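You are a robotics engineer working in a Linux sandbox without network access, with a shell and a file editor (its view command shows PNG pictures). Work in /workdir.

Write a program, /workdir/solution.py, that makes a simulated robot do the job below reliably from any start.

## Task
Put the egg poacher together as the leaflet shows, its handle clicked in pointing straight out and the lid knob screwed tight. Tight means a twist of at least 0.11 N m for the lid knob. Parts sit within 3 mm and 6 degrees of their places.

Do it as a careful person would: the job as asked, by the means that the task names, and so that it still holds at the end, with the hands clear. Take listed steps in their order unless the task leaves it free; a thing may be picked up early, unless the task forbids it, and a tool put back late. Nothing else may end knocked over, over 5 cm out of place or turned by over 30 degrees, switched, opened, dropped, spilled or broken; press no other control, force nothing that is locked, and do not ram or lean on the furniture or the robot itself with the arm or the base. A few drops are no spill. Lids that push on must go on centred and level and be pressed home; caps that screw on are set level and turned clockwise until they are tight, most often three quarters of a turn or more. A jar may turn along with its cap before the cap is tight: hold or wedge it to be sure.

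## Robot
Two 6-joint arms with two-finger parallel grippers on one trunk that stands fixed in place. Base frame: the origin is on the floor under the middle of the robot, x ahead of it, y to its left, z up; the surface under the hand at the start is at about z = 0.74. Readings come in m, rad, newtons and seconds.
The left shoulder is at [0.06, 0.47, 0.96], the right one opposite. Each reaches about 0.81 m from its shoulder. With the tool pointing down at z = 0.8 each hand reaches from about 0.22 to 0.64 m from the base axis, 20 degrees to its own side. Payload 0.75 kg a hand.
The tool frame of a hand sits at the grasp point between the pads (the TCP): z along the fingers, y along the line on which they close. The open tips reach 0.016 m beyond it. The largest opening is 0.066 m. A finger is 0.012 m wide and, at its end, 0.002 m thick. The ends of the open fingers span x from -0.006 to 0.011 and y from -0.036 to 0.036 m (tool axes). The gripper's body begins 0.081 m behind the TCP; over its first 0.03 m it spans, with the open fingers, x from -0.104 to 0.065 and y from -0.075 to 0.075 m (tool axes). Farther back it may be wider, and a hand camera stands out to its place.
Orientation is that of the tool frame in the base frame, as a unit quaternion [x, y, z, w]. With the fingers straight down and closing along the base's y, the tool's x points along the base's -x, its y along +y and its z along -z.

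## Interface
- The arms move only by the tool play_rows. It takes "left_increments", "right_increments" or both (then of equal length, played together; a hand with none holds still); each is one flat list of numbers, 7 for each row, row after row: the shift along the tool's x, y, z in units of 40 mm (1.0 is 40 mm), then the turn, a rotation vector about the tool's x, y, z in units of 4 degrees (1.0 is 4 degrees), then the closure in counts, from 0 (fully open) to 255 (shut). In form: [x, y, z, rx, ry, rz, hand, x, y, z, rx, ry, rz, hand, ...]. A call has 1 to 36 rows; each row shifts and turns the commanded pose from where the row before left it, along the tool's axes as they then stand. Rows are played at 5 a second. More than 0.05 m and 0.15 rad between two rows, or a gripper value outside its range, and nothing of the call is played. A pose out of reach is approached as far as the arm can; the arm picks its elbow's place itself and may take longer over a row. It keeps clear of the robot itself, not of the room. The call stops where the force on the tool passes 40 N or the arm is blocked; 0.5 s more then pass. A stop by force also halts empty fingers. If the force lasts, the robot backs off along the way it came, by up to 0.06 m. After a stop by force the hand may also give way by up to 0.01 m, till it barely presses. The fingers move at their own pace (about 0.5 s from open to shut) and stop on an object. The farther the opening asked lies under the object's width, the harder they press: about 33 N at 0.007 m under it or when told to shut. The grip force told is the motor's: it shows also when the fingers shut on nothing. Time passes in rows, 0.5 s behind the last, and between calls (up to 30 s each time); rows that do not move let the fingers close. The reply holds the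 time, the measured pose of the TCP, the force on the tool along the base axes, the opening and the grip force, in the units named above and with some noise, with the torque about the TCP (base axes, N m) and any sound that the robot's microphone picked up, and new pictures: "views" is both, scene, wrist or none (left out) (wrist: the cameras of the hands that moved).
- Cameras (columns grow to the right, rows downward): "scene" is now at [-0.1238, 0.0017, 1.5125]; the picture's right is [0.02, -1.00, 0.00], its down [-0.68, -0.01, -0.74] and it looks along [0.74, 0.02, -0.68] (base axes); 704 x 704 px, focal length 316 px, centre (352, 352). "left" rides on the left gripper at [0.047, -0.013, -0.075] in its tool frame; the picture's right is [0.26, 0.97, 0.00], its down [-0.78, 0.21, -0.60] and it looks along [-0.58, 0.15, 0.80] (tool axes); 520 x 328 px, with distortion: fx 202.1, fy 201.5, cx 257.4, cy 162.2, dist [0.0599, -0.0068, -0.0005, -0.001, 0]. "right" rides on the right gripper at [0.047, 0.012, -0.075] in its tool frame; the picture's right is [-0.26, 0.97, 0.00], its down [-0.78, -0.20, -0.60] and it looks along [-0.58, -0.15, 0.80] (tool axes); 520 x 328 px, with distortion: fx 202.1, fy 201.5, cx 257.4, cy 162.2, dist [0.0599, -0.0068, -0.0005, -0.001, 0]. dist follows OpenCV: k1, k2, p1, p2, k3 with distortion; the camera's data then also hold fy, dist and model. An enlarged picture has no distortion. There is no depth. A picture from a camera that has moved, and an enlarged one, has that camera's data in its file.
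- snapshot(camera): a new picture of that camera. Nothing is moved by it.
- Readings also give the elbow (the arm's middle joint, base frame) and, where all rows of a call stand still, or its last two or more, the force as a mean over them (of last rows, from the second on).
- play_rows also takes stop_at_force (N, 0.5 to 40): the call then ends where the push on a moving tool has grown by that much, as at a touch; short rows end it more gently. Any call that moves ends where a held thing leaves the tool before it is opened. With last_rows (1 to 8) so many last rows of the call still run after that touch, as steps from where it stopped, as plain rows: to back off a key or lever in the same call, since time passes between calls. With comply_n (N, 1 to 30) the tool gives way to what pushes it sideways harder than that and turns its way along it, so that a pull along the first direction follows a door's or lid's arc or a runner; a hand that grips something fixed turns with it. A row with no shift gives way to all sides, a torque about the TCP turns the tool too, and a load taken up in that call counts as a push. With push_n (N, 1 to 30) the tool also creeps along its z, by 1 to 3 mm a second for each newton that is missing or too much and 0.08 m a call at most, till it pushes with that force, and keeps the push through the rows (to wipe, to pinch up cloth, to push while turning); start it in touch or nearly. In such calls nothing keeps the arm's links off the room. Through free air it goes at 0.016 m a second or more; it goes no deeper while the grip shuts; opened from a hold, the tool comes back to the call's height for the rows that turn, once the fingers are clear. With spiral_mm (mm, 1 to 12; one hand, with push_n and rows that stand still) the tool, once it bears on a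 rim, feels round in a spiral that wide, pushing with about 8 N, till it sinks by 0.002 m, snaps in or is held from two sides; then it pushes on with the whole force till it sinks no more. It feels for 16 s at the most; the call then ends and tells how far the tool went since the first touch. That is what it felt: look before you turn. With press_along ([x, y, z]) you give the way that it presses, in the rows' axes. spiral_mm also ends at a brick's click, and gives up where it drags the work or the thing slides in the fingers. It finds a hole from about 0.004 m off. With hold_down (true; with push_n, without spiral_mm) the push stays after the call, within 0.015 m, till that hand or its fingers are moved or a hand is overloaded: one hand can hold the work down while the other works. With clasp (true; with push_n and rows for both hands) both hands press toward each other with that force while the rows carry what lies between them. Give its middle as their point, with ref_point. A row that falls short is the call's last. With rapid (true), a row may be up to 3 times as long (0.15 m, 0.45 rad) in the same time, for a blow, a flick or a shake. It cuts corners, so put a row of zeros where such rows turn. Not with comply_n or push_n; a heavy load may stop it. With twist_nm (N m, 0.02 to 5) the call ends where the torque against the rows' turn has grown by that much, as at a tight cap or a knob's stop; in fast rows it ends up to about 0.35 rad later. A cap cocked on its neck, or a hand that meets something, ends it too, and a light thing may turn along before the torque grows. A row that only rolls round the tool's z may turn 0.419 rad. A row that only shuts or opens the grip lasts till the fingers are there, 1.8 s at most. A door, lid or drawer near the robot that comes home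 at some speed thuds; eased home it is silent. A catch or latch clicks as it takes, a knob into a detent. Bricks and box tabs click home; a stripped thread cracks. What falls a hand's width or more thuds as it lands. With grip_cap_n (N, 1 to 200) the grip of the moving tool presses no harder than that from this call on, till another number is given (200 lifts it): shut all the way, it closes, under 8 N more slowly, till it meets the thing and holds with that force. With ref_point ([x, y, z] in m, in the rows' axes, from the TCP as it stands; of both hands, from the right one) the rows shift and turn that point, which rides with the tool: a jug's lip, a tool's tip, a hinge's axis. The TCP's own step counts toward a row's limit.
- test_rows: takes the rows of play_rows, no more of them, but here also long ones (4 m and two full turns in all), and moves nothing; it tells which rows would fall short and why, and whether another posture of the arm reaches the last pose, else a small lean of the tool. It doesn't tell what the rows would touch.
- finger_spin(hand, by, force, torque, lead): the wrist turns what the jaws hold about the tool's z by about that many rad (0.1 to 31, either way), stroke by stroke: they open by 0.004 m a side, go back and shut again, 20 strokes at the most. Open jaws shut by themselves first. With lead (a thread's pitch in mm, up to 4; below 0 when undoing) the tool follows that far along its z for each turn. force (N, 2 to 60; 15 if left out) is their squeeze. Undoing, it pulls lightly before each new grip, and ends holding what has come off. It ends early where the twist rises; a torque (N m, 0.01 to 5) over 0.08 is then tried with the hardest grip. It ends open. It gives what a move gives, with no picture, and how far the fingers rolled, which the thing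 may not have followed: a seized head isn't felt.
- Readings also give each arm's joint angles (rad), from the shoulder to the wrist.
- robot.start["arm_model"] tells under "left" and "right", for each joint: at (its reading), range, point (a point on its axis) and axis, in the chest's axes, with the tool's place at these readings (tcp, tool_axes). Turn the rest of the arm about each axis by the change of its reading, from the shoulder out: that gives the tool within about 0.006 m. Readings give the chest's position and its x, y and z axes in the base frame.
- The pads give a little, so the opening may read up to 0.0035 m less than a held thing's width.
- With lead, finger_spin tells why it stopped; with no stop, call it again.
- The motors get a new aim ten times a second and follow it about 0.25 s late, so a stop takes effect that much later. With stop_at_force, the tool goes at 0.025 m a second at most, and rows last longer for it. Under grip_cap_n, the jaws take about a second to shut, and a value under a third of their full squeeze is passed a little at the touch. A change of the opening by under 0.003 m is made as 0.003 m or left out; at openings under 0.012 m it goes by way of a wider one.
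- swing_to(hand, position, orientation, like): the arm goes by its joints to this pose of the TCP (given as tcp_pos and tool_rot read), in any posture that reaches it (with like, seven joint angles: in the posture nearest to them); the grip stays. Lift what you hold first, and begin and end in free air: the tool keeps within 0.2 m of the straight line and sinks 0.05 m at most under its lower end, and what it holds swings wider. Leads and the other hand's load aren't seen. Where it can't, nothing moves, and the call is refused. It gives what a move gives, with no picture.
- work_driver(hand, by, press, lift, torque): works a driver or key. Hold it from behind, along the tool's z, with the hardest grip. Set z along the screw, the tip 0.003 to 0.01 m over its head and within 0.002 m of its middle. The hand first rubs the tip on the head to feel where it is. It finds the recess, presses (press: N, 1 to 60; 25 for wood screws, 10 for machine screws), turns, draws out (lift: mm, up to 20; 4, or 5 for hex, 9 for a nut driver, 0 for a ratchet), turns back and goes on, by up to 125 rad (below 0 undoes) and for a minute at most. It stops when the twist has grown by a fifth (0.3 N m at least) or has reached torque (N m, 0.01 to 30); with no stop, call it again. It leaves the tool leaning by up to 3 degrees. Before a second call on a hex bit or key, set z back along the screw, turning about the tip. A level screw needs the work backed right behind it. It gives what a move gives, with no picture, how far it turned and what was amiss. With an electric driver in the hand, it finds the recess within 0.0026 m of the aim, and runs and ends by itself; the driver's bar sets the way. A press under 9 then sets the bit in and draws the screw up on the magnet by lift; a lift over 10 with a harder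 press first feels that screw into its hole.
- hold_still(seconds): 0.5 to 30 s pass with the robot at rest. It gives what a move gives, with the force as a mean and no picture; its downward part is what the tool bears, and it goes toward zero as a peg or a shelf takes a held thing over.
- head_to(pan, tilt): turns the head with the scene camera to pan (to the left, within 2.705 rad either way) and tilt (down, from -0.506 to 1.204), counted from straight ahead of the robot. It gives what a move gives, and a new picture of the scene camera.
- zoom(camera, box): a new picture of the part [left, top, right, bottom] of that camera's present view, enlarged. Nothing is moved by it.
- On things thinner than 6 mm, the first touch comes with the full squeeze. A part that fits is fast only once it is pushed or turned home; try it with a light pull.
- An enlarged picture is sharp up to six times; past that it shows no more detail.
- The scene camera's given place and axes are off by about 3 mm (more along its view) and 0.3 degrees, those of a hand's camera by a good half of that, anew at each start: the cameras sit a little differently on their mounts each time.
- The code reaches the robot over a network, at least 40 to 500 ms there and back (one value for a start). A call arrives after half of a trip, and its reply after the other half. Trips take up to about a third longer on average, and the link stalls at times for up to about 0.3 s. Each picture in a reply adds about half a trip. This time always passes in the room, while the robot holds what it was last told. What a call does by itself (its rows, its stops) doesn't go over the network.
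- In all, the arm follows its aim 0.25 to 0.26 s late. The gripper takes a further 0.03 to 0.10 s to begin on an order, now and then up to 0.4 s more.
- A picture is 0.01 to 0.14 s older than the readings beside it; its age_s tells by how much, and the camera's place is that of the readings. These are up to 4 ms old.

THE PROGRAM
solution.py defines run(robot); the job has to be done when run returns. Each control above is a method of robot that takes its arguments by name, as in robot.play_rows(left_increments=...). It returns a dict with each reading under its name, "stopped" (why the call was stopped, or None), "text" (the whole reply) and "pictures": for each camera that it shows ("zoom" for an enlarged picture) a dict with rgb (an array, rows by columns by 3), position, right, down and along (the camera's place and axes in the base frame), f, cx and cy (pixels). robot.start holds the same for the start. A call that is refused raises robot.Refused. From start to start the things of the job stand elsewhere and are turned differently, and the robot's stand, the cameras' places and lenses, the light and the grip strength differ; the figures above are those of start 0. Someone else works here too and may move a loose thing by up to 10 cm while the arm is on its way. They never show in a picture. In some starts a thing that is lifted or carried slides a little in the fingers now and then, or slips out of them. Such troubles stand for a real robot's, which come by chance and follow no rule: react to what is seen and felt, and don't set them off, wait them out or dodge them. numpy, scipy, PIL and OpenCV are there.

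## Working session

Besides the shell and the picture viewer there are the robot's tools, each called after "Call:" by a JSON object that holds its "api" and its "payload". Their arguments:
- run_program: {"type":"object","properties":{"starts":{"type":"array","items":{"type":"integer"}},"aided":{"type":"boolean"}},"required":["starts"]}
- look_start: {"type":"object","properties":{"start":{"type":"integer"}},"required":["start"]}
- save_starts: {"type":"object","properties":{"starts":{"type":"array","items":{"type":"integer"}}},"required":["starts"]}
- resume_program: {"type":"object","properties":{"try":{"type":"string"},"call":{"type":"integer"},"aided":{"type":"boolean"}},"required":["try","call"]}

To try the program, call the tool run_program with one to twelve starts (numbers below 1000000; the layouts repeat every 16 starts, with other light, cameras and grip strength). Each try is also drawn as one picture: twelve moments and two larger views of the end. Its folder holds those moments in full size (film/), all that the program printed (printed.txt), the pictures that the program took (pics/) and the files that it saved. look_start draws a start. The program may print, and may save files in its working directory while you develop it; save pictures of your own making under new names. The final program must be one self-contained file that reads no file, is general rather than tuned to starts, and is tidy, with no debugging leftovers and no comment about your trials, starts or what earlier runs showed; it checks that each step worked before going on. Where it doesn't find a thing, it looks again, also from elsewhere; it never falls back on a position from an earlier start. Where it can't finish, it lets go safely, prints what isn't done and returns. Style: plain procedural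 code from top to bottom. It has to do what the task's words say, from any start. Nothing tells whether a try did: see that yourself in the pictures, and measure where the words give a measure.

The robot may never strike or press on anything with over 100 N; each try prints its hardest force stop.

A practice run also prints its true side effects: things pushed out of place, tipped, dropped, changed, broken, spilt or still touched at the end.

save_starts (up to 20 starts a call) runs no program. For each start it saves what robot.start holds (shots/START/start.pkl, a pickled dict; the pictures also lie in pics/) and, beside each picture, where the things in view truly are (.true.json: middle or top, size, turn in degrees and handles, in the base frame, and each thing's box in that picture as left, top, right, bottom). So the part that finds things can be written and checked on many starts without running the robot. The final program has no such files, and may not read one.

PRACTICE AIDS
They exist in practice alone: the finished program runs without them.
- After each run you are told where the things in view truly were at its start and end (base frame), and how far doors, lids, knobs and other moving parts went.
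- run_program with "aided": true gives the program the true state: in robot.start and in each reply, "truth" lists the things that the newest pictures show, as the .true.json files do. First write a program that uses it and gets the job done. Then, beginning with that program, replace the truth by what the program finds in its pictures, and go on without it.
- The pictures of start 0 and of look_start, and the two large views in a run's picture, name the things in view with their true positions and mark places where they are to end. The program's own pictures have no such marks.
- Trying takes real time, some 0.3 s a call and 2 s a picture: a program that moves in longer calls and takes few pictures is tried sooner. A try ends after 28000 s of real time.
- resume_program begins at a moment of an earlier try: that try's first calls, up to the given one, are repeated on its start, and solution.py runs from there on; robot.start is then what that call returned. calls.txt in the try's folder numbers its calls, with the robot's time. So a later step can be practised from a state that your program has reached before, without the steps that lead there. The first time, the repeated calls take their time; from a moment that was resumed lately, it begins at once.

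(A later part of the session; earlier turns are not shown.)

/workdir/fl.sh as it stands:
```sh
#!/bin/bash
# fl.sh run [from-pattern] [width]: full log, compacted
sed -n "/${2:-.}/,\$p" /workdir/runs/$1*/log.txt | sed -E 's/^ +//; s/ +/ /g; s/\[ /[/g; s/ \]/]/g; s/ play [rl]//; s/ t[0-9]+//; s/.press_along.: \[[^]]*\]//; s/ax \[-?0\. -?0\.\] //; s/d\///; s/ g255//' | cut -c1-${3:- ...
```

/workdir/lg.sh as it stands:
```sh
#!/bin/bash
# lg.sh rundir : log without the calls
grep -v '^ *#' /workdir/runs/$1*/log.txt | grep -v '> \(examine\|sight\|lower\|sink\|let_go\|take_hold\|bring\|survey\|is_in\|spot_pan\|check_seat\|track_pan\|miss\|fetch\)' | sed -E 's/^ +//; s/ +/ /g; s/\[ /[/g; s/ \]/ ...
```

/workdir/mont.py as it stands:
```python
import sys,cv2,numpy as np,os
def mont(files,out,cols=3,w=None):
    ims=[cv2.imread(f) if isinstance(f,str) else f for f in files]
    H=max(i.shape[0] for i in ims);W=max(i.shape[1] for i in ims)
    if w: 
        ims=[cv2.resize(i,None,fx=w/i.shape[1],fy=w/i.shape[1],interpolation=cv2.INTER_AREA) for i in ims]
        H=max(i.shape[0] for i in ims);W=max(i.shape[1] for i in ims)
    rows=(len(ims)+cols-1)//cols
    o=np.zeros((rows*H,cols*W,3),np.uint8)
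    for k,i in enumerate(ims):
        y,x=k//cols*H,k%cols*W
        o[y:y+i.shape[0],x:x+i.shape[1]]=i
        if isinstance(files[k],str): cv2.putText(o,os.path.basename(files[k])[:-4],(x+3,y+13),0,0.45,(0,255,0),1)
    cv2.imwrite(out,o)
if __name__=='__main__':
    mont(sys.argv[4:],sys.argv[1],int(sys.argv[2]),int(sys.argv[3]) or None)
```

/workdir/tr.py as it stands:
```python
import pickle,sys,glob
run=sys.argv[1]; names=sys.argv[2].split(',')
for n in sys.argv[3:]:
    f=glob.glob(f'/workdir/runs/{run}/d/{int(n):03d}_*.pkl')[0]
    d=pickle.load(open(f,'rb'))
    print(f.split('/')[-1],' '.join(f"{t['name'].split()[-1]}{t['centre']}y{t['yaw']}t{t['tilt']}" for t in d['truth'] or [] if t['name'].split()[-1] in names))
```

```bash
cd /workdir && ./lg.sh 024_start9 150 | sed -n '/075_load/,$p' | head -150
```

```text
075_load_cup3 score 0.18 grasp changed [0. 0. 0.] [0. 0. 0.]
PRINT Mishap: the cup 3 does not show in the right hand
> clear_hands
STATE 387 real 816s
pan [446.4 -142.8 757.3] yaw -87.3 0.71 
076_sits_insert score 0.87 True [-0.3 -0.8 0. 0.1 0.1 0.2]
077_exam_cup3 score 0.85 [235.3 -0.2 744.] yaw -69.5 ax [-0.2 -0.3] 0.85
> put_on cup 3
078_see_insert score 0.73 [445.3 -151.4 794.9] yaw -175.7 moved [-0.9 -7.7 -4.9] [0. 0. 1.4] lean [-0.5 -1.4]
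079_see_insert score 0.71 [445.2 -151.9 794.2] yaw -175.6 moved [-0. -0.5 -0.6] [0. 0. 0.1] lean [-0.4 -1.5]
080_see_cup3 score 0.79 [237.9 -9.3 739.9] yaw -67.2 moved [2.7 -9.2 -4.1] [0. 0. 2.3] lean [-0.4 -1.5]
081_see_cup3 score 0.81 [238.2 -9.1 739.8] yaw -67.4 moved [0.3 0.2 -0.1] [0. 0. -0.2] lean [-0.6 -1.4]
short [-0.1 -0.2 -0.]
082_load_cup3 score 0.83 grasp changed [-0.4 0. -0.5] [-0. 0.2 0.1]
083_spot_pan score 0.61 0.62 [0.7 -0.3 0.]
084_load_cup3 score 0.80 grasp changed [0.1 -0.1 -0.] [0.1 0.2 -0.]
short [0.1 0.4 1.]
off seat True [1. -0.9 2.1 0.3 -0.6 -0.3]
STATE 439 real 931s
pan [445.6 -142.6 757.3] yaw -88.3 0.62 
085_sits_cup3 score 0.89 True [-0.2 -0.1 -0. 0.1 0.2 -0.9]
> put_on cup 4
086_see_insert score 0.69 [448.6 -149.6 795.5] yaw -175.9 moved [3.3 -5.8 -4.3] [0. 0. 2.] lean [-0.7 -1.4]
087_see_insert score 0.68 [448.8 -149.7 795.3] yaw -176.2 moved [0.2 -0.1 -0.2] [0. 0. -0.3] lean [-0.9 -1.2]
088_see_cup4 score 0.84 [299.1 -133.9 740.3] yaw -164.1 moved [5.2 -9. -4.8] [0. 0. 0.7] lean [-0.9 -1.3]
089_see_cup4 score 0.82 [298.6 -133.9 740.4] yaw -162.7 moved [-0.5 -0.1 0.2] [0. 0. 1.4] lean [-1. -1.2]
short [-0.6 -0.4 -0.1]
090_load_cup4 score 0.88 grasp changed [-2.2 0.1 0.] [0. 0.6 -0.1]
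091_spot_pan score 0.58 0.58 [1.7 -0.5 -0.]
092_load_cup4 score 0.87 grasp changed [-0.1 -0. 0.3] [-0.1 -0. 0.]
short [-0.4 -0.3 -2.1]
off seat True [1.1 -0.8 0.4 0.2 -0.6 0.5]
STATE 489 real 1040s
pan [446.7 -143.2 757.3] yaw -87.3 0.69 
093_sits_cup3 score 0.88 True [-1.3 -0.4 0.2 0.1 0.1 -2.]
094_sits_cup4 score 0.90 True [-0. 0.3 -0. 0.3 0.1 1.3]
> shift cup 1
095_see_cup1 score 0.84 [348.5 182.8 740.9] yaw -97.6 moved [1.5 -3.8 -4.1] [0. 0. -4.] lean [-0.5 2.1]
096_see_cup1 score 0.74 [349.4 183.8 740.8] yaw -96.9 moved [0.9 1. -0.1] [0. 0. 0.7] lean [-0.3 2.3]
short [-0.3 -0. -0.3]
097_load_cup1 score 0.80 grasp changed [-0.5 0.2 -0.1] [0.1 0.4 0.1]
> set_down left [298. 4. 740.] yaw -120.0 ax [0. 0.]
098_load_cup1 score 0.71 grasp changed [-0. 0. 0.1] [0. -0. -0.1]
short [0.2 0.7 -0.6]
STATE 527 real 1094s
pan [446.7 -143.3 757.3] yaw -87.3 0.77 
099_sits_cup3 score 0.89 True [-1.4 -0.3 0.2 0.1 0.2 -2.1]
100_sits_cup4 score 0.89 True [-0. 0.4 -0. 0.3 0.1 1.2]
101_exam_cup1 score 0.89 [297.5 4.4 744.3] yaw -117.0 ax [-0.1 -0.1] 0.89
> put_on cup 1
102_see_insert score 0.81 [447.9 -146.5 794.6] yaw -175.7 moved [2.5 -2.1 -5.] [0. 0. 0.9] lean [-0.7 -1.3]
103_see_insert score 0.71 [448.3 -146.9 794.6] yaw -175.8 moved [0.4 -0.4 0.] [0. 0. -0.1] lean [-0.8 -1.3]
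104_see_cup1 score 0.78 [300.5 -1.8 740.3] yaw -135.3 moved [3. -6.2 -4.] [0. 0. -18.2] lean [-0.8 -1.2]
105_see_cup1 score 0.79 [303.3 -5.3 740.] yaw -135.4 moved [2.8 -3.5 -0.3] [0. 0. -0.1] lean [-0.8 -1.3]
106_see_cup1 score 0.74 [303. -5.2 740.1] yaw -136.5 moved [-0.3 0.1 0.1] [0. 0. -1.2] lean [-0.9 -1.2]
short [-0.2 -0.2 -0.5]
107_load_cup1 score 0.86 grasp changed [8.2 0. -0.1] [0.1 0.6 0.7]
108_spot_pan score 0.57 0.57 [0.2 0. -0.]
109_load_cup1 score 0.78 grasp changed [-0.2 -0. 0.] [0. -0.4 0.1]
short [-0.8 0.4 -2.3]
off seat True [-1.5 -1.2 0.5 0.2 -0.1 0.2]
STATE 581 real 1204s
pan [443.2 -144.8 757.3] yaw -86.6 0.76 
110_sits_cup3 score 0.89 True [-0.9 -0. 0.3 0.1 0.1 -1.4]
111_sits_cup4 score 0.90 True [-0.5 -0.3 0.1 0.3 0.1 2.]
112_sits_cup1 score 0.91 True [-0.8 0.2 -0. 0. 0.2 2.1]
> shift cup 2
113_see_cup2 score 0.84 [430.9 213.5 751.9] yaw -2.9 moved [0.8 -4.5 -3.7] [0. 0. -2.2] lean [-0.3 2.3]
114_see_cup2 score 0.82 [431.5 214.1 752.6] yaw -0.4 moved [0.7 0.6 0.7] [0. 0. 2.6] lean [-0.4 2.3]
short [0.6 -0.1 -0.]
115_load_cup2 score 0.74 grasp changed [1.6 0.4 0.3] [0.1 -0.2 0.1]
> set_down left [298. 4. 740.] yaw 15.0 ax [0. 0.]
116_load_cup2 score 0.73 grasp changed [-0.1 -0. 0.2] [0. -0.1 0.1]
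short [-0.4 2.5 -2.1]
STATE 619 real 1261s
pan [443.4 -144.7 757.2] yaw -86.5 0.82 
117_sits_cup3 score 0.88 True [-1.1 0. 0.3 0.1 0.2 -1.4]
118_sits_cup4 score 0.90 True [-0.4 -0.2 0.1 0.3 0.1 1.9]
119_sits_cup1 score 0.90 True [-0.8 0.3 -0. 0. 0.2 2.4]
120_exam_cup2 score 0.87 [296.3 5.3 745.2] yaw 17.3 ax [0. -0.1] 0.87
> put_on cup 2
121_see_insert score 0.69 [448.5 -157.2 794.4] yaw -174.6 moved [6.2 -11.6 -4.9] [0. 0. 2.] lean [-1. -1.2]
122_see_insert score 0.66 [449. -156.5 794.4] yaw -174.3 moved [0.6 0.7 -0.1] [0. 0. 0.3] lean [-1.3 -1.3]
123_see_cup2 score 0.85 [303.5 -4.7 740.] yaw 16.4 moved [7.2 -10. -5.2] [0. 0. -0.8] lean [-1.3 -1.3]
124_see_cup2 score 0.82 [302.6 -4.8 740.3] yaw 17.8 moved [-1. -0.1 0.3] [0. 0. 1.4] lean [-1.3 -1.4]
short [0.4 -0.1 -0.1]
125_load_cup2 score 0.85 grasp changed [-1.5 -0.1 0.] [0. 0.3 0.4]
126_spot_pan score 0.58 0.59 [0.1 -0.3 0.]
127_load_cup2 score 0.78 grasp changed [0.1 -0.1 0.] [-0. 0.1 0.]
short [1.2 -0.1 0.7]
off seat True [3.5 3.2 0.7 -0.1 -0.4 -0.2]
STATE 672 real 1375s
pan [445.6 -144.2 757.2] yaw -87.1 0.62 
128_sits_cup3 score 0.88 True [-1.8 -0.6 0.3 0. 0.1 -2.3]
129_sits_cup4 score 0.89 True [-0.2 0.5 0.1 0.2 0.1 1.]
130_sits_cup1 score 0.91 True [-1.6 0.9 -0.1 0. 0.2 1.3]
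131_sits_cup2 score 0.87 True [1. -0.1 -0. 0.1 0. 1.9]
> put_on lid
132_see_pan score 0.54 [448. -148.2 752.7] yaw -86.1 moved [2.4 -4. -4.5] [0. 0. 1.] lean [-1.1 -1.3]
133_see_pan score 0.52 [448.1 -147.7 752.7] yaw -86.8 moved [0.1 0.5 -0.] [0. 0. -0.6] lean [-1.1 -1.3]
134_see_lid score 0.83 [566.2 -479.1 754.] yaw -3.1 moved [1.1 -2.8 -2.1] [0. 0. -0.1] lean [-1. -1.1]
135_see_lid score 0.85 [566.4 -479.3 753.6] yaw -2.6 moved [0.2 -0.2 -0.4] [0. 0. 0.5] lean [-1. -1.2]
short [-0.4 0.1 -0.9]
136_load_lid score 0.77 grasp changed [-1. 0.2 0.4] [-0.3 -1.1 -0.]
137_spot_pan score 0.58 0.63 [-2.2 -1. 0.]
138_load_lid score 0.81 grasp changed [-0. -0.1 -0.3] [0.2 -0.1 0.]
short [-0.1 -0. 0.8]
139_load_lid score 0.65 grasp changed [-4.6 -0.2 2.] [-0.4 -4.3 -0.3]
off seat True [5.5 -0.8 2.4 1.4 -4.2 0.4]
STATE 717 real 1462s
pan [450.5 -143. 757.1] yaw -89.3 0.48 
PRINT Mishap: the pan is not to be seen
> clear_hands
STATE 721 real 1470s
pan [450.4 -143. 757.1] yaw -89.3 0.48 
PRINT Mishap: the pan is not to be seen
> clear_hands
STATE 724 real 1475s
pan [450.5 -143. 757.1] yaw -89.3 0.48 
PRINT Mishap: the pan is not to be seen
> clear_hands
STATE 727 real 1480s
pan [450.4 -143. 757.1] yaw -89.3 0.47 
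PRINT Mishap: the pan is not to be seen
> clear_hands
STATE 730 real 1486s
pan [450.4 -143. 757.1] yaw -89.3 0.48 
PRINT Mishap: the pan is not to be seen
> clear_hands
STATE 733 real 1491s
pan [450.5 -143. 757.1] yaw -89.3 0.48 
PRINT Mishap: the pan is not to be seen
> clear_hands
STATE 736 real 1496s
pan [450.4 -143.1 757.1] yaw -89.3 0.49 
PRINT Mishap: the pan is not to be seen
> clear_hands
STATE 739 real 1501s
pan [450.4 -143.1 757.1] yaw -89.3 0.47 
PRINT Mishap: the pan is not to be seen
> clear_hands
STATE 742 real 1507s
pan [450.4 -143.1 757.1] yaw -89.3 0.47 
PRINT Mishap: the pan is not to be seen
> clear_hands
STATE 745 real 1512s
pan [450.5 -143. 757.1] yaw -89.3 0.48 
PRINT Mishap: the pan is not to be seen
> clear_hands
STATE 748 real 1517s
```

```bash
cd /workdir && ./lg.sh 024_start9 150 | sed -n '/STATE 748/,$p' | head -90; python3 tr.py 024_start9 pan,lid 137 139 140 141 142; ls runs/024_start9 runs/024_start9/film; ls runs/024_start9/pics | wc -l
```

```text
STATE 748 real 1517s
pan [447.8 -144.5 757.2] yaw -88.9 0.51 
140_sits_lid score 0.51 True [1.2 0.4 0. 0.6 -0.2 0.]
> put_on knob
141_see_lid score 0.64 [450.3 -149.3 806.9] yaw 2.5 moved [1.2 -5.2 -1.2] [0. 0. 1.4] lean [-0.8 -1.6]
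142_see_lid score 0.66 [449.6 -148.9 805.] yaw 2.8 moved [-0.7 0.4 -1.9] [0. 0. 0.4] lean [-0.4 -1.6]
143_see_knob score 0.70 [340.8 -311.2 740.8] yaw 75.0 moved [0.6 -6.2 -3.6] [0. 0. 31.5] lean [-0.4 -1.6]
144_see_knob score 0.72 [340.7 -312.1 740.2] yaw 75.6 moved [-0.1 -0.9 -0.6] [0. 0. 0.5] lean [-0.4 -1.6]
145_see_knob score 0.64 [340.7 -312. 741.2] yaw 75.6 moved [-0. 0.1 1.] [0. 0. 0.] lean [-0.4 -1.6]
short [-0.6 0.3 1.1]
146_load_knob score 0.59 grasp changed [-0.8 0.1 -0.4] [-0. 0.8 0.6]
147_spot_pan score 0.54 0.54 [-4.3 -0.5 0.]
PRINT Mishap: the pan has been moved
> clear_hands
148_load_knob score 0.62 grasp changed [0.1 -0. -0.1] [0. 0.2 0.3]
> set_down right [354. -268. 740.] yaw 45.0 ax [0. 0.]
149_load_knob score 0.55 grasp changed [0.1 -0. -0.2] [0. 0.1 0.1]
short [0.3 0.1 0.1]
STATE 792 real 1582s
pan [449.6 -143.7 757.1] yaw -89.1 0.49 
PRINT Mishap: the pan is not to be seen
> clear_hands
STATE 796 real 1590s
pan [446.2 -144.5 757.1] yaw -88.4 0.53 
150_sits_lid score 0.56 True [3.3 0.9 0.1 1.1 -0.7 0.1]
151_exam_knob score 0.81 [351.8 -261.1 745.3] yaw 13.2 ax [-0.6 1.] 0.82
> put_on knob
152_see_lid score 0.65 [447.4 -149.2 805.1] yaw 3.3 moved [-2.1 -5.5 -3.2] [0. 0. 1.6] lean [0.2 -1.2]
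153_see_lid score 0.70 [447.7 -149.3 803.6] yaw 3.3 moved [0.3 -0.1 -1.5] [0. 0. -0.] lean [0.2 -1.]
154_see_knob score 0.70 [352.3 -268.3 740.7] yaw 13.9 moved [0.4 -7.2 -4.6] [0. 0. 0.7] lean [0.2 -1.]
155_see_knob score 0.61 [352.6 -268.1 741.5] yaw 14.1 moved [0.4 0.2 0.8] [0. 0. 0.2] lean [0.2 -1.]
short [-0.9 0.6 -1.4]
156_load_knob score 0.57 grasp changed [-1.1 0.1 0.] [-0. 0.7 -0.]
157_spot_pan score 0.53 0.53 [-2.9 -0.6 0.]
PRINT Mishap: the pan has been moved
> clear_hands
158_load_knob score 0.66 grasp changed [0.2 -0. -0.2] [0.1 0.5 0.1]
> set_down right [314. -228. 740.] yaw 15.0 ax [0. 0.]
159_load_knob score 0.60 grasp changed [0. 0. -0.1] [0. 0. 0.]
short [0.1 -0.6 -0.7]
STATE 840 real 1654s
pan [443.4 -145.2 757.1] yaw -87.5 0.55 
160_sits_lid score 0.52 False [4.7 1.1 0.1 0.5 -0.6 0.3]
161_exam_knob score 0.82 [312.3 -221.3 744.8] yaw 43.7 ax [-0.9 1.] 0.82
> put_on lid
162_see_pan score 0.69 [441.7 -152.8 751.1] yaw -85.9 moved [-1.7 -7.6 -6.] [0. 0. 1.6] lean [0.3 -1.2]
163_see_pan score 0.70 [442.4 -153.1 751.4] yaw -85.7 moved [0.7 -0.3 0.4] [0. 0. 0.2] lean [0.3 -1.2]
164_see_lid score 0.72 [448.3 -150.9 807.7] yaw 2.8 ax [0.1 -0.7] moved [0.2 -6.8 -0.6] [0.2 0.6 0.] lean [0.1 -1.5]
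165_see_lid score 0.66 [447.9 -150.6 807.7] yaw 2.9 ax [-0.1 -0.6] moved [-0.3 0.3 0.1] [-0.1 -0.2 0.1] lean [0.1 -1.4]
short [0.1 -0.1 0.1]
166_load_lid score 0.69 grasp changed [-4.7 -0.5 -0.2] [0.3 -3.7 0.3]
167_spot_pan score 0.58 0.59 [-2.2 -2.2 0.]
PRINT Mishap: the pan has been moved
> clear_hands
168_load_lid score 0.78 grasp changed [0.6 0.2 -0.1] [0. 0.6 -0.1]
> set_down right [618. -308. 752.] yaw -150.0 ax [0. 0.]
169_load_lid score 0.78 grasp changed [-0.1 0.1 -0.] [-0.1 -0.1 -0.1]
short [0.7 0.3 0.3]
STATE 886 real 1740s
pan [444.4 -145.6 757.] yaw -88.9 0.70 
170_sits_cup3 score 0.89 True [-1.8 -0.4 0.3 0.2 0.2 -2.2]
171_sits_cup4 score 0.89 True [-0.2 0.5 0.1 0.3 0.1 1.1]
172_sits_cup1 score 0.91 True [-1.6 1. -0.1 0. 0.2 1.4]
173_sits_cup2 score 0.86 True [1. -0.1 -0. 0.1 0.1 2.]
174_exam_lid score 0.81 [616.8 -304.8 755.] yaw 1.7 ax [-0.2 -0.] 0.81
> put_on lid
175_see_pan score 0.58 [443.8 -151.3 751.4] yaw -87.7 moved [-0.6 -5.7 -5.6] [0. 0. 1.3] lean [-0.6 -1.]
176_see_pan score 0.58 [444.3 -150.7 751.5] yaw -87.6 moved [0.5 0.6 0.1] [0. 0. 0.] lean [-0.9 -1.]
177_see_lid score 0.76 [616.9 -309.8 754.6] yaw 1.8 moved [0.2 -5.1 -0.4] [0. 0. 0.1] lean [-1.1 -1.2]
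178_see_lid score 0.73 [617. -309.8 754.2] yaw 1.8 moved [0.1 -0. -0.4] [0. 0. -0.] lean [-1.3 -1.2]
short [-0.1 0.1 0.2]
179_load_lid score 0.66 grasp changed [-0.7 0.3 1.2] [-0.2 -0.1 0.1]
180_spot_pan score 0.58 0.63 [-2.7 -1.8 0.]
PRINT Mishap: the pan has been moved
> clear_hands
181_load_lid score 0.80 grasp changed [-1.2 -0.4 -0.4] [0.3 -1.4 -0.1]
> set_down right [618. -308. 752.] yaw -15.0 ax [0. 0.]
182_load_lid score 0.79 grasp changed [-0.1 -0. -0.1] [0. -0.1 -0.]
short [-0.9 0.2 1.1]
STATE 935 real 1834s
pan [443.1 -145. 757.] yaw -88.9 0.69 
183_sits_cup3 score 0.87 True [-1.8 -0.5 0.3 0.1 0.1 -2.1]
184_sits_cup4 score 0.90 True [-0.3 0.5 0.1 0.3 0.1 1.]
185_sits_cup1 score 0.91 True [-1.6 1. -0.1 0. 0.2 1.4]
186_sits_cup2 score 0.87 True [1. 0. -0. 0.1 -0. 2.3]
187_exam_lid score 0.79 [616.7 -303.4 756.2] yaw 1.9 ax [-0.1 -0.] 0.80
> put_on lid
188_see_pan score 0.59 [444.1 -149.9 751.5] yaw -87.7 moved [1. -4.9 -5.5] [0. 0. 1.2] lean [-1. -0.9]
189_see_pan score 0.58 [444.4 -150.6 751.5] yaw -87.6 moved [0.3 -0.7 0.1] [0. 0. 0.1] lean [-0.9 -0.9]
190_see_lid score 0.75 [618.5 -308.4 753.8] yaw 1.9 moved [1.8 -5.1 -2.4] [0. 0. 0.] lean [-0.9 -1.]
137_spot_pan.pkl lid[0.449, -0.144, 0.914]y-1.0t2 pan[0.447, -0.161, 0.781]y-87.0t0
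139_load_lid.pkl lid[0.45, -0.146, 0.84]y1.0t4 pan[0.447, -0.161, 0.781]y-87.0t0
140_sits_lid.pkl lid[0.45, -0.146, 0.84]y1.0t4
141_see_lid.pkl lid[0.45, -0.146, 0.84]y1.0t4 pan[0.447, -0.161, 0.781]y-87.0t0
142_see_lid.pkl lid[0.45, -0.146, 0.84]y1.0t4 pan[0.447, -0.161, 0.781]y-87.0t0
runs/024_start9:
calls.pkl
calls.txt
d
film
film.png
log.txt
pics
printed.txt
solution.py

runs/024_start9/film:
00_0s.png
01_47s.png
02_97s.png
03_179s.png
04_283s.png
05_455s.png
06_687s.png
07_847s.png
08_1043s.png
09_1357s.png
10_1669s.png
11_1955s.png
540
```

```bash
cd /workdir/runs/024_start9 && python3 ../../mont.py /tmp/m.png 3 520 d/138_*.jpg d/139_*.jpg d/140_*.jpg d/141_*.jpg d/147_*.jpg d/075_*.jpg; cd /workdir; ./fl.sh 024_start9 '138_load' 200 | head -40; python3 tr.py 024_start9 pan,lid 147 150 152 157 160 162 164 166 167 170
```

```text
138_load_lid score 0.81 grasp changed [-0. -0.1 -0.3] [0.2 -0.1 0.]
> lower right [451.9 -146.6 871.5] yaw 24.0 ax [-1.2 -0.5] 
#700 n3 d[1.6 0.5 -12.] -> [456.2 -144.4 930.1] yaw 17.7 ax [2.1 0.4] F[-3.1 -1.8 -2.1] M[-0.19 0.07 0.02] op 27.3 
#701 n3 d[-2.3 -0.6 -12.] -> [454.7 -143.1 919.7] yaw 18.3 ax [2.5 0.1] F[0. 2.1 -0.5] M[-0.16 0.14 0.] op 27.3 
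#702 n3 d[-1.3 -2. -12.] -> [454. -145.5 907.7] yaw 18.0 ax [2.6 -0.3] F[0.6 1.4 -0.2] M[-0.15 0.12 0.01] op 27.3 
#703 n3 d[-1.1 -0.3 -10.8] -> [452.6 -146.8 896.] yaw 17.7 ax [3. 0.1] F[-2. -1.1 -1.2] M[0.01 -0.04 0.01] op 27.3 
#704 n2 d[-0. 0.7 -7.3] -> [452.9 -146.4 890.1] yaw 17.7 ax [2.9 0.1] F[-0.2 0.5 -0.6] M[-0.13 0.15 0.02] op 27.3 
#705 n2 d[-0.5 0.2 -5.6] -> [452.9 -146.7 884.4] yaw 17.7 ax [2.9 0.1] F[2.2 1.9 -0.4] M[-0.11 0.14 -0.01] op 27.3 
#706 n2 d[-0.5 0.3 -3.9] -> [452.7 -146.6 880.5] yaw 17.7 ax [2.9 0.1] F[1.2 0.7 -0.4] M[-0.14 0.16 -0.01] op 27.3 
#707 n2 d[-0.4 0.1 -2.7] -> [453.1 -146.4 878.1] yaw 17.7 ax [2.9 0.1] F[1.5 0.6 0.1] M[-0.12 0.18 0.01] op 27.3 
#708 n2 d[-0.8 -0. -2.5] -> [452.1 -146.3 875.1] yaw 17.7 ax [2.9 0.1] F[1.3 1.1 -1.7] M[-0.13 0.1 0.02] op 27.3 
#709 n2 d[-0.1 -0.2 -2.5] -> [451.8 -146.6 872.3] yaw 17.7 ax [2.6 0.2] F[2.2 1. -0.4] M[-0.08 0.15 0.] op 27.3 
short [-0.1 -0. 0.8]
> sink right 0.0190
#710 n2 d[-0.1 -0.1 -2.5] -> [451.6 -146.9 869.9] yaw 17.7 ax [2.6 0.2] F[2.1 1. 0.3] M[-0.07 0.13 -0.04] op 27.3 
#711 n2 d[-0.1 -0.1 -2.5] -> [451.6 -146.2 868.7] yaw 17.7 ax [2.5 0.] F[1.4 0.9 3.] M[0.23 0.16 0.01] op 27.3 
#712 n2 d[-0.1 -0.1 -2.5] -> [452.2 -146.9 867.1] yaw 17.9 ax [2.5 0.2] F[-3.1 -3.2 0.8] M[0.52 -0.03 0.04] op 27.3 
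#713 n2 d[-0.1 -0.1 -2.5] -> [452.8 -148.2 865.1] yaw 18.0 ax [2.6 0.5] F[0.1 -2.7 5.] M[0.34 0.32 0.08] op 27.3 
> is_in [448.1 -147.7 803.7] yaw 3.2 ax [0. 0.]
> sight_load right
139_load_lid score 0.65 grasp changed [-4.6 -0.2 2.] [-0.4 -4.3 -0.3]
off seat True [5.5 -0.8 2.4 1.4 -4.2 0.4]
> let_go right
#715 n2 d[-0. 0. 5.] -> [452.7 -148.3 865.1] yaw 17.8 ax [2.6 0.5] F[-2.1 -3. -1.7] M[0.36 -0.1 0.04] op 27.3 
#716 n4 d[0. 0. 0.] g88 -> [450.6 -146.6 864.9] yaw 17.8 ax [2.7 0.7] F[-2.2 -1.4 -0.3] M[0.12 -0.19 -0.02] op 43.3 
#717 n10 d[6. 2. 69.9] g88 -> [452. -146.1 919.6] yaw 18.0 ax [4.1 1.8] F[0.1 -0.4 -4.2] M[0.15 -0.13 -0.03] op 43.3 
> survey
STATE 717 real 1462s
#718 n21 d[-305.5 -396.3 86.8] g0 -> [219.2 -580.6 1044.5] yaw 0.3 ax [-1. -4.] F[-2.1 1.6 -3.4] M[-0.18 -0.13 -0.01] op 65.9 
> track_pan 
pan [450.5 -143. 757.1] yaw -89.3 0.48 
PRINT Mishap: the pan is not to be seen
> clear_hands
> survey
STATE 721 real 1470s
> track_pan 
pan [450.4 -143. 757.1] yaw -89.3 0.48 
PRINT Mishap: the pan is not to be seen
> clear_hands
> survey
147_spot_pan.pkl lid[0.45, -0.146, 0.84]y1.0t4 pan[0.447, -0.161, 0.781]y-87.0t0
150_sits_lid.pkl lid[0.45, -0.146, 0.84]y1.0t4
152_see_lid.pkl lid[0.45, -0.146, 0.84]y1.0t4 pan[0.447, -0.161, 0.781]y-87.0t0
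157_spot_pan.pkl lid[0.45, -0.146, 0.84]y1.0t4 pan[0.447, -0.161, 0.781]y-87.0t0
160_sits_lid.pkl lid[0.45, -0.146, 0.84]y1.0t4
162_see_pan.pkl lid[0.45, -0.146, 0.84]y1.0t4 pan[0.447, -0.161, 0.781]y-87.0t0
164_see_lid.pkl lid[0.45, -0.146, 0.84]y1.0t4 pan[0.447, -0.161, 0.781]y-87.0t0
166_load_lid.pkl lid[0.442, -0.151, 0.895]y0.0t5 pan[0.444, -0.163, 0.781]y-88.0t0
167_spot_pan.pkl lid[0.447, -0.148, 0.923]y2.0t3 pan[0.444, -0.163, 0.781]y-88.0t0
170_sits_cup3.pkl lid[0.617, -0.307, 0.785]y-153.0t0
```

View /tmp/m.png

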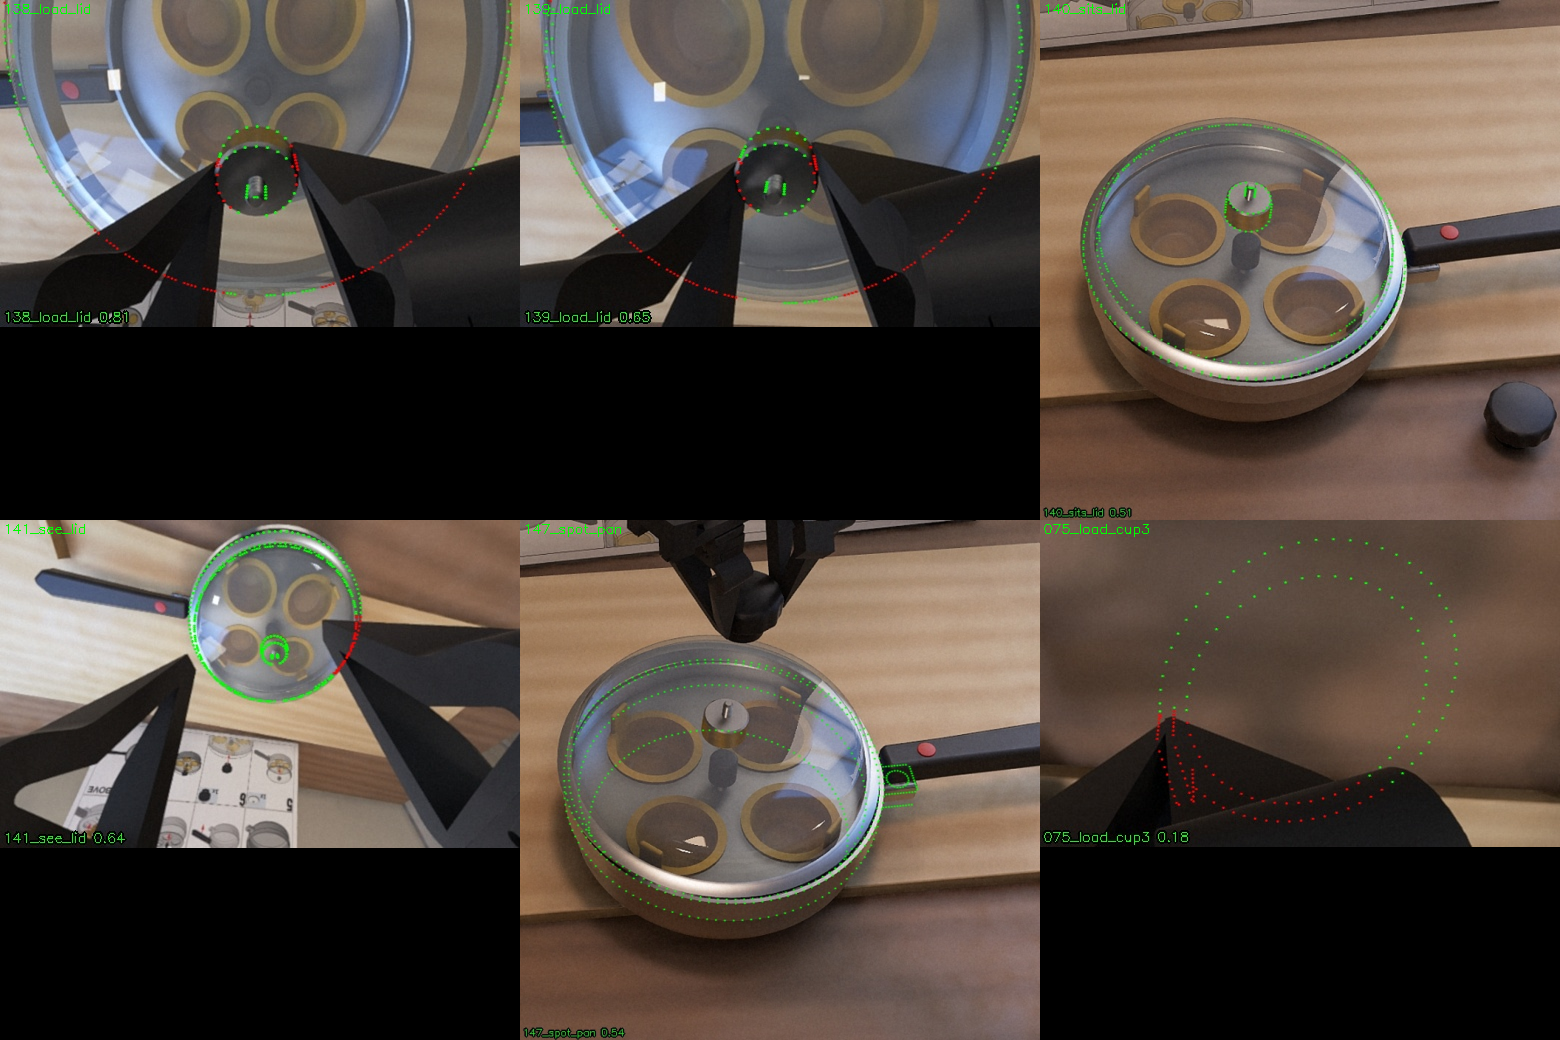

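```bash
cd /workdir && grep -h 'sits_lid\|sits_knob' runs/02[2-4]*/log.txt | sed -E 's/^ +//; s/ +/ /g' ; echo; for r in runs/024*; do echo $r; grep -h -B0 'spot_pan score' $r/log.txt | sed -E 's/^ +//; s/ +/ /g; s/d\///; s/_spot_pan score//' | tr '\n' ';' | cut -c1-600; echo; done; ./fl.sh 024_start9 'put_on insert' 140 | grep -v '^> ' | sed -n '28,75p'
```

```text
d/131_sits_lid score 0.75 True [ 0. -0. 0. -0.1 -0.2 0.4]
d/140_sits_knob score 0.77 True [ 0.1 -0.1 0. -0.1 0.1 0.3]
d/143_sits_knob score 0.75 True [ 0.2 -0.1 -0. 0.3 -0.1 -4.6]
d/126_sits_lid score 0.73 True [-0.2 -0.1 0.1 -0.3 -0. -0.4]
d/134_sits_knob score 0.76 True [ 0.5 -0.2 0. -0.7 -0.8 -0.2]
d/137_sits_knob score 0.75 True [ 0.5 -0.1 -0. -0.4 -0.3 -2.3]
d/113_sits_lid score 0.74 True [ 0.1 -0.1 -0.1 -0.1 -0.1 -0. ]
d/121_sits_knob score 0.66 True [ 0.3 0.2 0. -0.4 -1.1 -4.5]
d/144_sits_lid score 0.80 True [-0. -0.2 -0. -0.3 0.1 -0.2]
d/152_sits_knob score 0.66 True [ 0.6 -0.1 0. -0.8 -2.3 -0.6]
d/152_sits_lid score 0.77 True [ 0.1 0. -0.1 -0. -0.2 0.3]
d/161_sits_knob score 0.78 True [ 0. -0.2 0. -0.4 -0.2 4.8]
d/130_sits_lid score 0.73 True [-0.1 -0.1 -0.1 -0.4 -0.2 0.2]
d/141_sits_knob score 0.76 True [-0.1 0.2 0. -0.3 -0.3 -4.3]
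d/138_sits_lid score 0.75 True [ 0.2 -0. -0.1 -0.1 -0.2 -0. ]
d/143_sits_lid score 0.75 True [ 0.4 -0.1 -0.2 -0.1 -0.2 -0. ]
d/154_sits_knob score 0.74 True [ 0. -0.2 0. -0.6 -0.4 6.6]
d/113_sits_lid score 0.73 True [ 0. -0.1 -0.1 -0.4 -0.1 -0.3]
d/124_sits_knob score 0.73 True [-0. -0. 0. -1. 0.3 3.5]
d/140_sits_lid score 0.51 True [ 1.2 0.4 0. 0.6 -0.2 0. ]
d/150_sits_lid score 0.56 True [ 3.3 0.9 0.1 1.1 -0.7 0.1]
d/160_sits_lid score 0.52 False [ 4.7 1.1 0.1 0.5 -0.6 0.3]

runs/024_start1
028 0.72 0.72 [0.1 0. 0. ];--;042 0.58 0.67 [-0. 0.1 -0. ];--;051 0.60 0.60 [ 1.7 -0.4 0. ];--;066 0.57 0.56 [1.5 0.7 0. ];--;082 0.58 0.58 [0.3 0.7 0. ];--;100 0.61 0.62 [0.5 0.4 0. ];--;111 0.61 0.67 [-0.4 -0.3 -0. ];--;119 0.48 0.49 [ 0.2 0.7 -0. ];

runs/024_start10
030 0.70 0.70 [ 0. 0. -0.];--;035 0.65 0.67 [-0.2 -5. -0. ];--;039 0.66 0.66 [-1.1 3.7 -0. ];--;064 0.57 0.67 [-0. 0.2 0. ];--;072 0.58 0.57 [-0. 0.1 0. ];--;080 0.61 0.61 [ 0.2 -0.2 0. ];--;097 0.57 0.57 [0.2 0.3 0. ];--;115 0.59 0.60 [ 0. -0. 0.];--;118 0.58 0.59 [-0. -0. 0.];--;129 0.57 0.60 [-2.4 -1.3 0. ];--;142 0.58 0.61 [-1.9 -0.3 0. ];--;150 0.43 0.43 [-0.3 -0.4 0. ];

runs/024_start4
019 0.71 0.71 [ 0. -0. 0.];--;033 0.57 0.66 [-0.1 0.1 -0. ];--;041 0.60 0.60 [1.3 0.5 0. ];--;050 0.62 0.62 [-0.3 0.2 0. ];--;053 0.63 0.64 [-0.2 0.4 0. ];--;062 0.62 0.62 [-3. -0.2 0. ];--;073 0.62 0.62 [-2.9 -0.3 0. ];--;084 0.62 0.62 [-2.8 -0.2 0. ];--;095 0.60 0.60 [-2.7 -0.2 0. ];--;106 0.60 0.60 [-2.6 -0.2 0. ];--;117 0.62 0.62 [-2.3 -0.1 0. ];--;121 0.62 0.63 [-2.3 -0.1 0. ];--;139 0.59 0.59 [-2.4 -0.2 0. ];--;150 0.60 0.66 [-0.1 0.3 -0. ];--;158 0.47 0.47 [ 0.3 0. -0. ];

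runs/024_start5
042 0.63 0.63 [-0.1 -0.1 0. ];--;063 0.54 0.63 [-0.2 0.3 -0. ];--;071 0.51 0.51 [ 1.4 -1.3 0. ];--;079 0.51 0.51 [1. 0.3 0. ];--;088 0.55 0.55 [0.3 0.7 0. ];--;106 0.54 0.54 [0.1 0.3 0. ];--;128 0.52 0.60 [ 0.5 -0.3 -0. ];--;138 0.43 0.43 [0.4 0.3 0. ];

runs/024_start6
038 0.70 0.70 [-0.1 0. 0. ];--;058 0.68 0.68 [-0.2 -0.1 0. ];--;072 0.54 0.65 [-0.1 0.2 0. ];--;080 0.60 0.60 [0.1 0. 0. ];--;088 0.59 0.59 [0.4 0.2 0. ];--;104 0.54 0.55 [ 0.2 -0. 0. ];--;122 0.58 0.57 [-0. -0.1 0. ];--;125 0.53 0.55 [ 0. -0. 0.];--;136 0.57 0.63 [-1.3 -0.4 -0. ];--;152 0.44 0.44 [ 0.2 -0.1 0. ];

runs/024_start7

runs/024_start8
024 0.67 0.67 [0.1 0.1 0. ];--;044 0.54 0.64 [ 0. 0.2 -0. ];--;052 0.59 0.59 [0.1 0.2 0. ];--;060 0.55 0.55 [0.3 0.3 0. ];--;070 0.55 0.55 [-0.1 0.5 0. ];--;088 0.57 0.58 [-0.3 -1. 0. ];--;111 0.57 0.63 [ 0.2 -0.2 -0. ];--;121 0.43 0.43 [0.2 0.8 0. ];

runs/024_start9
024 0.71 0.71 [0.1 0.1 0. ];--;038 0.57 0.64 [-0.2 -0.1 0. ];--;042 0.54 0.65 [1.1 0.9 0. ];--;046 0.53 0.62 [-1.9 -7.1 0. ];--;050 0.54 0.65 [ -8.7 -12.6 -0. ];--;054 0.53 0.63 [ -7.6 -11.7 0. ];--;058 0.53 0.64 [ -7.6 -11.7 0. ];--;068 0.56 0.66 [ 0. -0.1 -0. ];--;083 0.61 0.62 [ 0.7 -0.3 0. ];--;091 0.58 0.58 [ 1.7 -0.5 -0. ];--;108 0.57 0.57 [ 0.2 0. -0. ];--;126 0.58 0.59 [ 0.1 -0.3 0. ];--;137 0.58 0.63 [-2.2 -1. 0. ];--;147 0.54 0.54 [-4.3 -0.5 0. ];--;157 0.53 0.53 [-2.9 -0.6 0. ];--;167 0.58 0.59 [-2.2 -2.2 0. ];--;180 0.58 0.63 [-2.7 -1.8 0. ];--;193 0.58 0.64 [-1.5 -2.4 0. ];--;207 

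#194 n3 d[-1.3 0.3 -12.] -> [469.2 -133.2 900.4] yaw 58.8 ax [-20.9 -36.7] F[1.1 -0.1 1.] M[-0.02 0.11 0.12] op 16.8 
#195 n3 d[-1.5 -0.5 -12.] -> [467.3 -132.7 888.] yaw 58.6 ax [-20.4 -36.3] F[1.6 0.8 2.3] M[-0.04 0.13 0.13] op 16.8 
#196 n3 d[-0.9 -1.6 -12.] -> [466.7 -134.3 875.6] yaw 58.6 ax [-20.2 -36.] F[1.7 1.1 2.1] M[-0.01 0.11 0.12] op 16.8 
#197 n3 d[-1.2 -0.7 -10.] -> [465.1 -133.9 866.6] yaw 59.0 ax [-20. -36.4] F[1.4 0.4 1.6] M[0.04 0.11 0.14] op 16.8 
#198 n2 d[-0.3 -1.4 -7.3] -> [465.2 -135.9 859.] yaw 58.4 ax [-20.6 -36.2] F[1.3 0.3 1.4] M[0.02 0.1 0.17] op 16.8 
#199 n2 d[-0.8 0. -5.] -> [464.7 -136.6 854.2] yaw 58.5 ax [-20.7 -36.] F[1.4 -0.2 0.9] M[0.02 0.09 0.16] op 16.8 
#200 n2 d[-0.6 0.3 -3.6] -> [463.8 -137.1 849.7] yaw 58.4 ax [-20.5 -35.9] F[-0.6 1.1 1.] M[-0.11 -0.13 -0.07] op 16.8 
#201 n2 d[-0.2 0.5 -2.5] -> [463.3 -137.1 846.9] yaw 58.3 ax [-20.3 -35.8] F[-1. -0.9 0.5] M[-0.07 -0.03 0.02] op 16.8 
#202 n2 d[-0. 0.4 -2.5] -> [463.3 -136.3 845.] yaw 58.4 ax [-20.3 -36.] F[0.8 0. 2.1] M[-0.03 0.03 0.14] op 16.8 
#203 n2 d[-0.2 -0.2 -2.5] -> [463. -136. 843.2] yaw 58.6 ax [-20.2 -36.2] F[0.7 0.5 1.4] M[0.02 0.04 0.15] op 16.8 
short [-0.2 0.6 0.9]
#204 n2 d[-0.2 -0.2 -2.5] -> [463.2 -135.8 841.5] yaw 58.9 ax [-20.4 -36.1] F[1. -0.8 2.8] M[0.06 -0.05 0.14] op 16.8 
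#205 n2 d[-0.2 -0.2 -2.5] -> [463.8 -135.4 840.5] yaw 59.3 ax [-20.5 -36.3] F[0.5 -0.4 3.8] M[-0.05 -0.06 0.1] op 16.8 
#206 n2 d[-0.2 -0.2 -2.5] -> [464.4 -134.8 840.2] yaw 59.3 ax [-20.6 -36.6] F[-0.1 -0.5 5.8] M[0.04 -0.11 0.1] op 16.8 
#207 n2 d[-0.2 -0.1 -2.5] -> [464.9 -134.4 840.1] yaw 59.2 ax [-20.9 -36.8] F[-0.4 -0.7 7.9] M[0.07 -0.14 0.08] op 16.8 
040_load_insert score 0.87 grasp changed [-0.1 -0.1 0.2] [0.5 -0.2 0.]
off seat False [2.4 2.6 17.3 0.6 -1.4 0.1]
#209 n4 d[0. 0. 0.] -> [463.9 -135.7 835.] yaw 59.7 ax [-20.6 -36.4] F[1.4 4.9 3.4] M[-0.35 -0.34 -0.26] op 17.2 {'push_n': 6, , 'spiral_mm'
041_load_insert score 0.51 grasp changed [-2.3 -0.6 1.4] [0.4 -10.2 -0.1]
off seat False [3.2 3. 12.8 8.6 -6.7 0.3]
042_spot_pan score 0.54 0.65 [1.1 0.9 0.]
miss [4.7 6.6 0.] insert[0.463, -0.129, 0.819]y-93.0t12 pan[0.458, -0.146, 0.781]y-92.0t0
#212 n8 d[12.8 8.8 65.8] -> [469.5 -151.2 878.4] yaw 56.5 ax [-13.6 -26.6] F[-0.5 -0.5 -6.2] M[0.11 -0.14 -0.11] op 16.8 
#213 n4 d[-1.9 17.1 24.3] -> [467.5 -133.5 901.8] yaw 59.1 ax [-14.8 -28.3] F[0.8 0.1 -6.6] M[-0.02 0.02 0.02] op 16.8 
043_load_insert score 0.77 grasp changed [-2. 0.1 1.] [-0.5 -5.5 -1.1]
#215 n3 d[0.2 -1.1 -12.] -> [471.5 -133.8 906.1] yaw 58.5 ax [-14.5 -25.6] F[-6.2 -3.8 -1.6] M[0.13 -0.15 -0.04] op 16.8 
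#216 n3 d[-3.3 -0.4 -11.9] -> [468.1 -133. 894.5] yaw 57.9 ax [-13.1 -24.3] F[-6.3 -3.6 -1.] M[0.11 -0.14 -0.05] op 16.8 
#217 n3 d[-0.9 -1.7 -12.] -> [469.5 -133.1 885.2] yaw 57.9 ax [-13.2 -24.] F[-2. -1.1 0.1] M[-0.01 -0.15 -0.02] op 16.8 
#218 n3 d[-3.1 -2.1 -12.] -> [467.3 -134.1 875.8] yaw 58.0 ax [-13. -24.] F[1.3 0.8 0.7] M[-0.08 0.09 0.09] op 16.8 
#219 n3 d[-1.8 -1.7 -10.] -> [465.2 -135.6 865.6] yaw 57.4 ax [-12.9 -23.4] F[-0.9 0.3 0.1] M[0.04 -0.16 -0.04] op 16.8 
#220 n2 d[-0.4 -0.7 -6.9] -> [463.6 -135.7 858.6] yaw 58.1 ax [-12.5 -23.5] F[1.2 1.3 1.4] M[-0.11 0.13 0.12] op 16.8 
#221 n2 d[0.6 -0.9 -4.8] -> [463.3 -135.6 853.3] yaw 58.0 ax [-12.9 -23.7] F[1.1 0.8 1.4] M[-0.1 0.15 0.07] op 16.8 
#222 n2 d[0.3 -1. -3.3] -> [464.7 -136.5 850.7] yaw 58.0 ax [-13. -23.8] F[0.7 1. 1.4] M[-0.1 0.13 0.06] op 16.8 
#223 n2 d[-0.7 -0.4 -2.5] -> [464.3 -137.3 848.4] yaw 57.9 ax [-13.1 -23.9] F[1.5 1. 1.9] M[-0.09 0.12 0.07] op 16.8 
#224 n2 d[-0.6 0. -2.5] -> [463.2 -137.5 844.5] yaw 58.0 ax [-12.6 -23.9] F[-3.1 -0.2 0.] M[0.03 -0.15 -0.01] op 16.8 
#225 n2 d[-0.1 -0. -2.5] -> [462.9 -137.4 842.4] yaw 58.0 ax [-12.5 -23.8] F[0.3 1.8 1.3] M[-0.09 0.12 0.08] op 16.8 
short [-0.3 0. -0.1]
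#226 n2 d[-0.2 -0.2 -2.5] -> [463.3 -137.4 840.6] yaw 58.1 ax [-12.5 -23.9] F[0.8 0.6 1.8] M[-0.17 0.11 0.05] op 16.8 
#227 n2 d[-0.2 -0.2 -2.5] -> [463.9 -137.2 840.3] yaw 58.2 ax [-12.9 -24.] F[0. 0.3 4.1] M[-0.23 -0.02 0.01] op 16.8 
#228 n2 d[-0.2 -0.2 -2.5] -> [464.2 -137.2 839.3] yaw 58.3 ax [-13. -24.1] F[1.1 0.2 5.7] M[-0.23 -0.12 0.03] op 16.8 
044_load_insert score 0.84 grasp changed [0.1 0.2 -0.1] [0.2 0.2 0.]
off seat False [-0.5 -3.2 16.4 0.1 -0.5 0.3]
#230 n4 d[0. 0. 0.] -> [460.2 -142.6 832.9] yaw 59.0 ax [-14. -24.8] F[7.5 6.5 7.1] M[-0.04 -0.16 0.15] op 17.2 {'push_n': 6, , 'spiral_mm':
045_load_insert score 0.51 grasp changed [-2.2 -0.8 1.9] [0. -5. 0.1]
off seat False [-1.7 -6.2 9.4 4.9 -4.2 0.7]
046_spot_pan score 0.53 0.62 [-1.9 -7.1 0.]
miss [-2.9 1.1 0.] insert[0.459, -0.137, 0.819]y-91.0t12 pan[0.455, -0.154, 0.781]y-90.0t0
#233 n9 d[18.4 11.1 68.2] -> [461.9 -146.2 874.3] yaw 56.9 ax [-7.1 -17.9] F[-0.6 0.3 -5.7] M[0.11 -0.13 -0.06] op 16.8 
```

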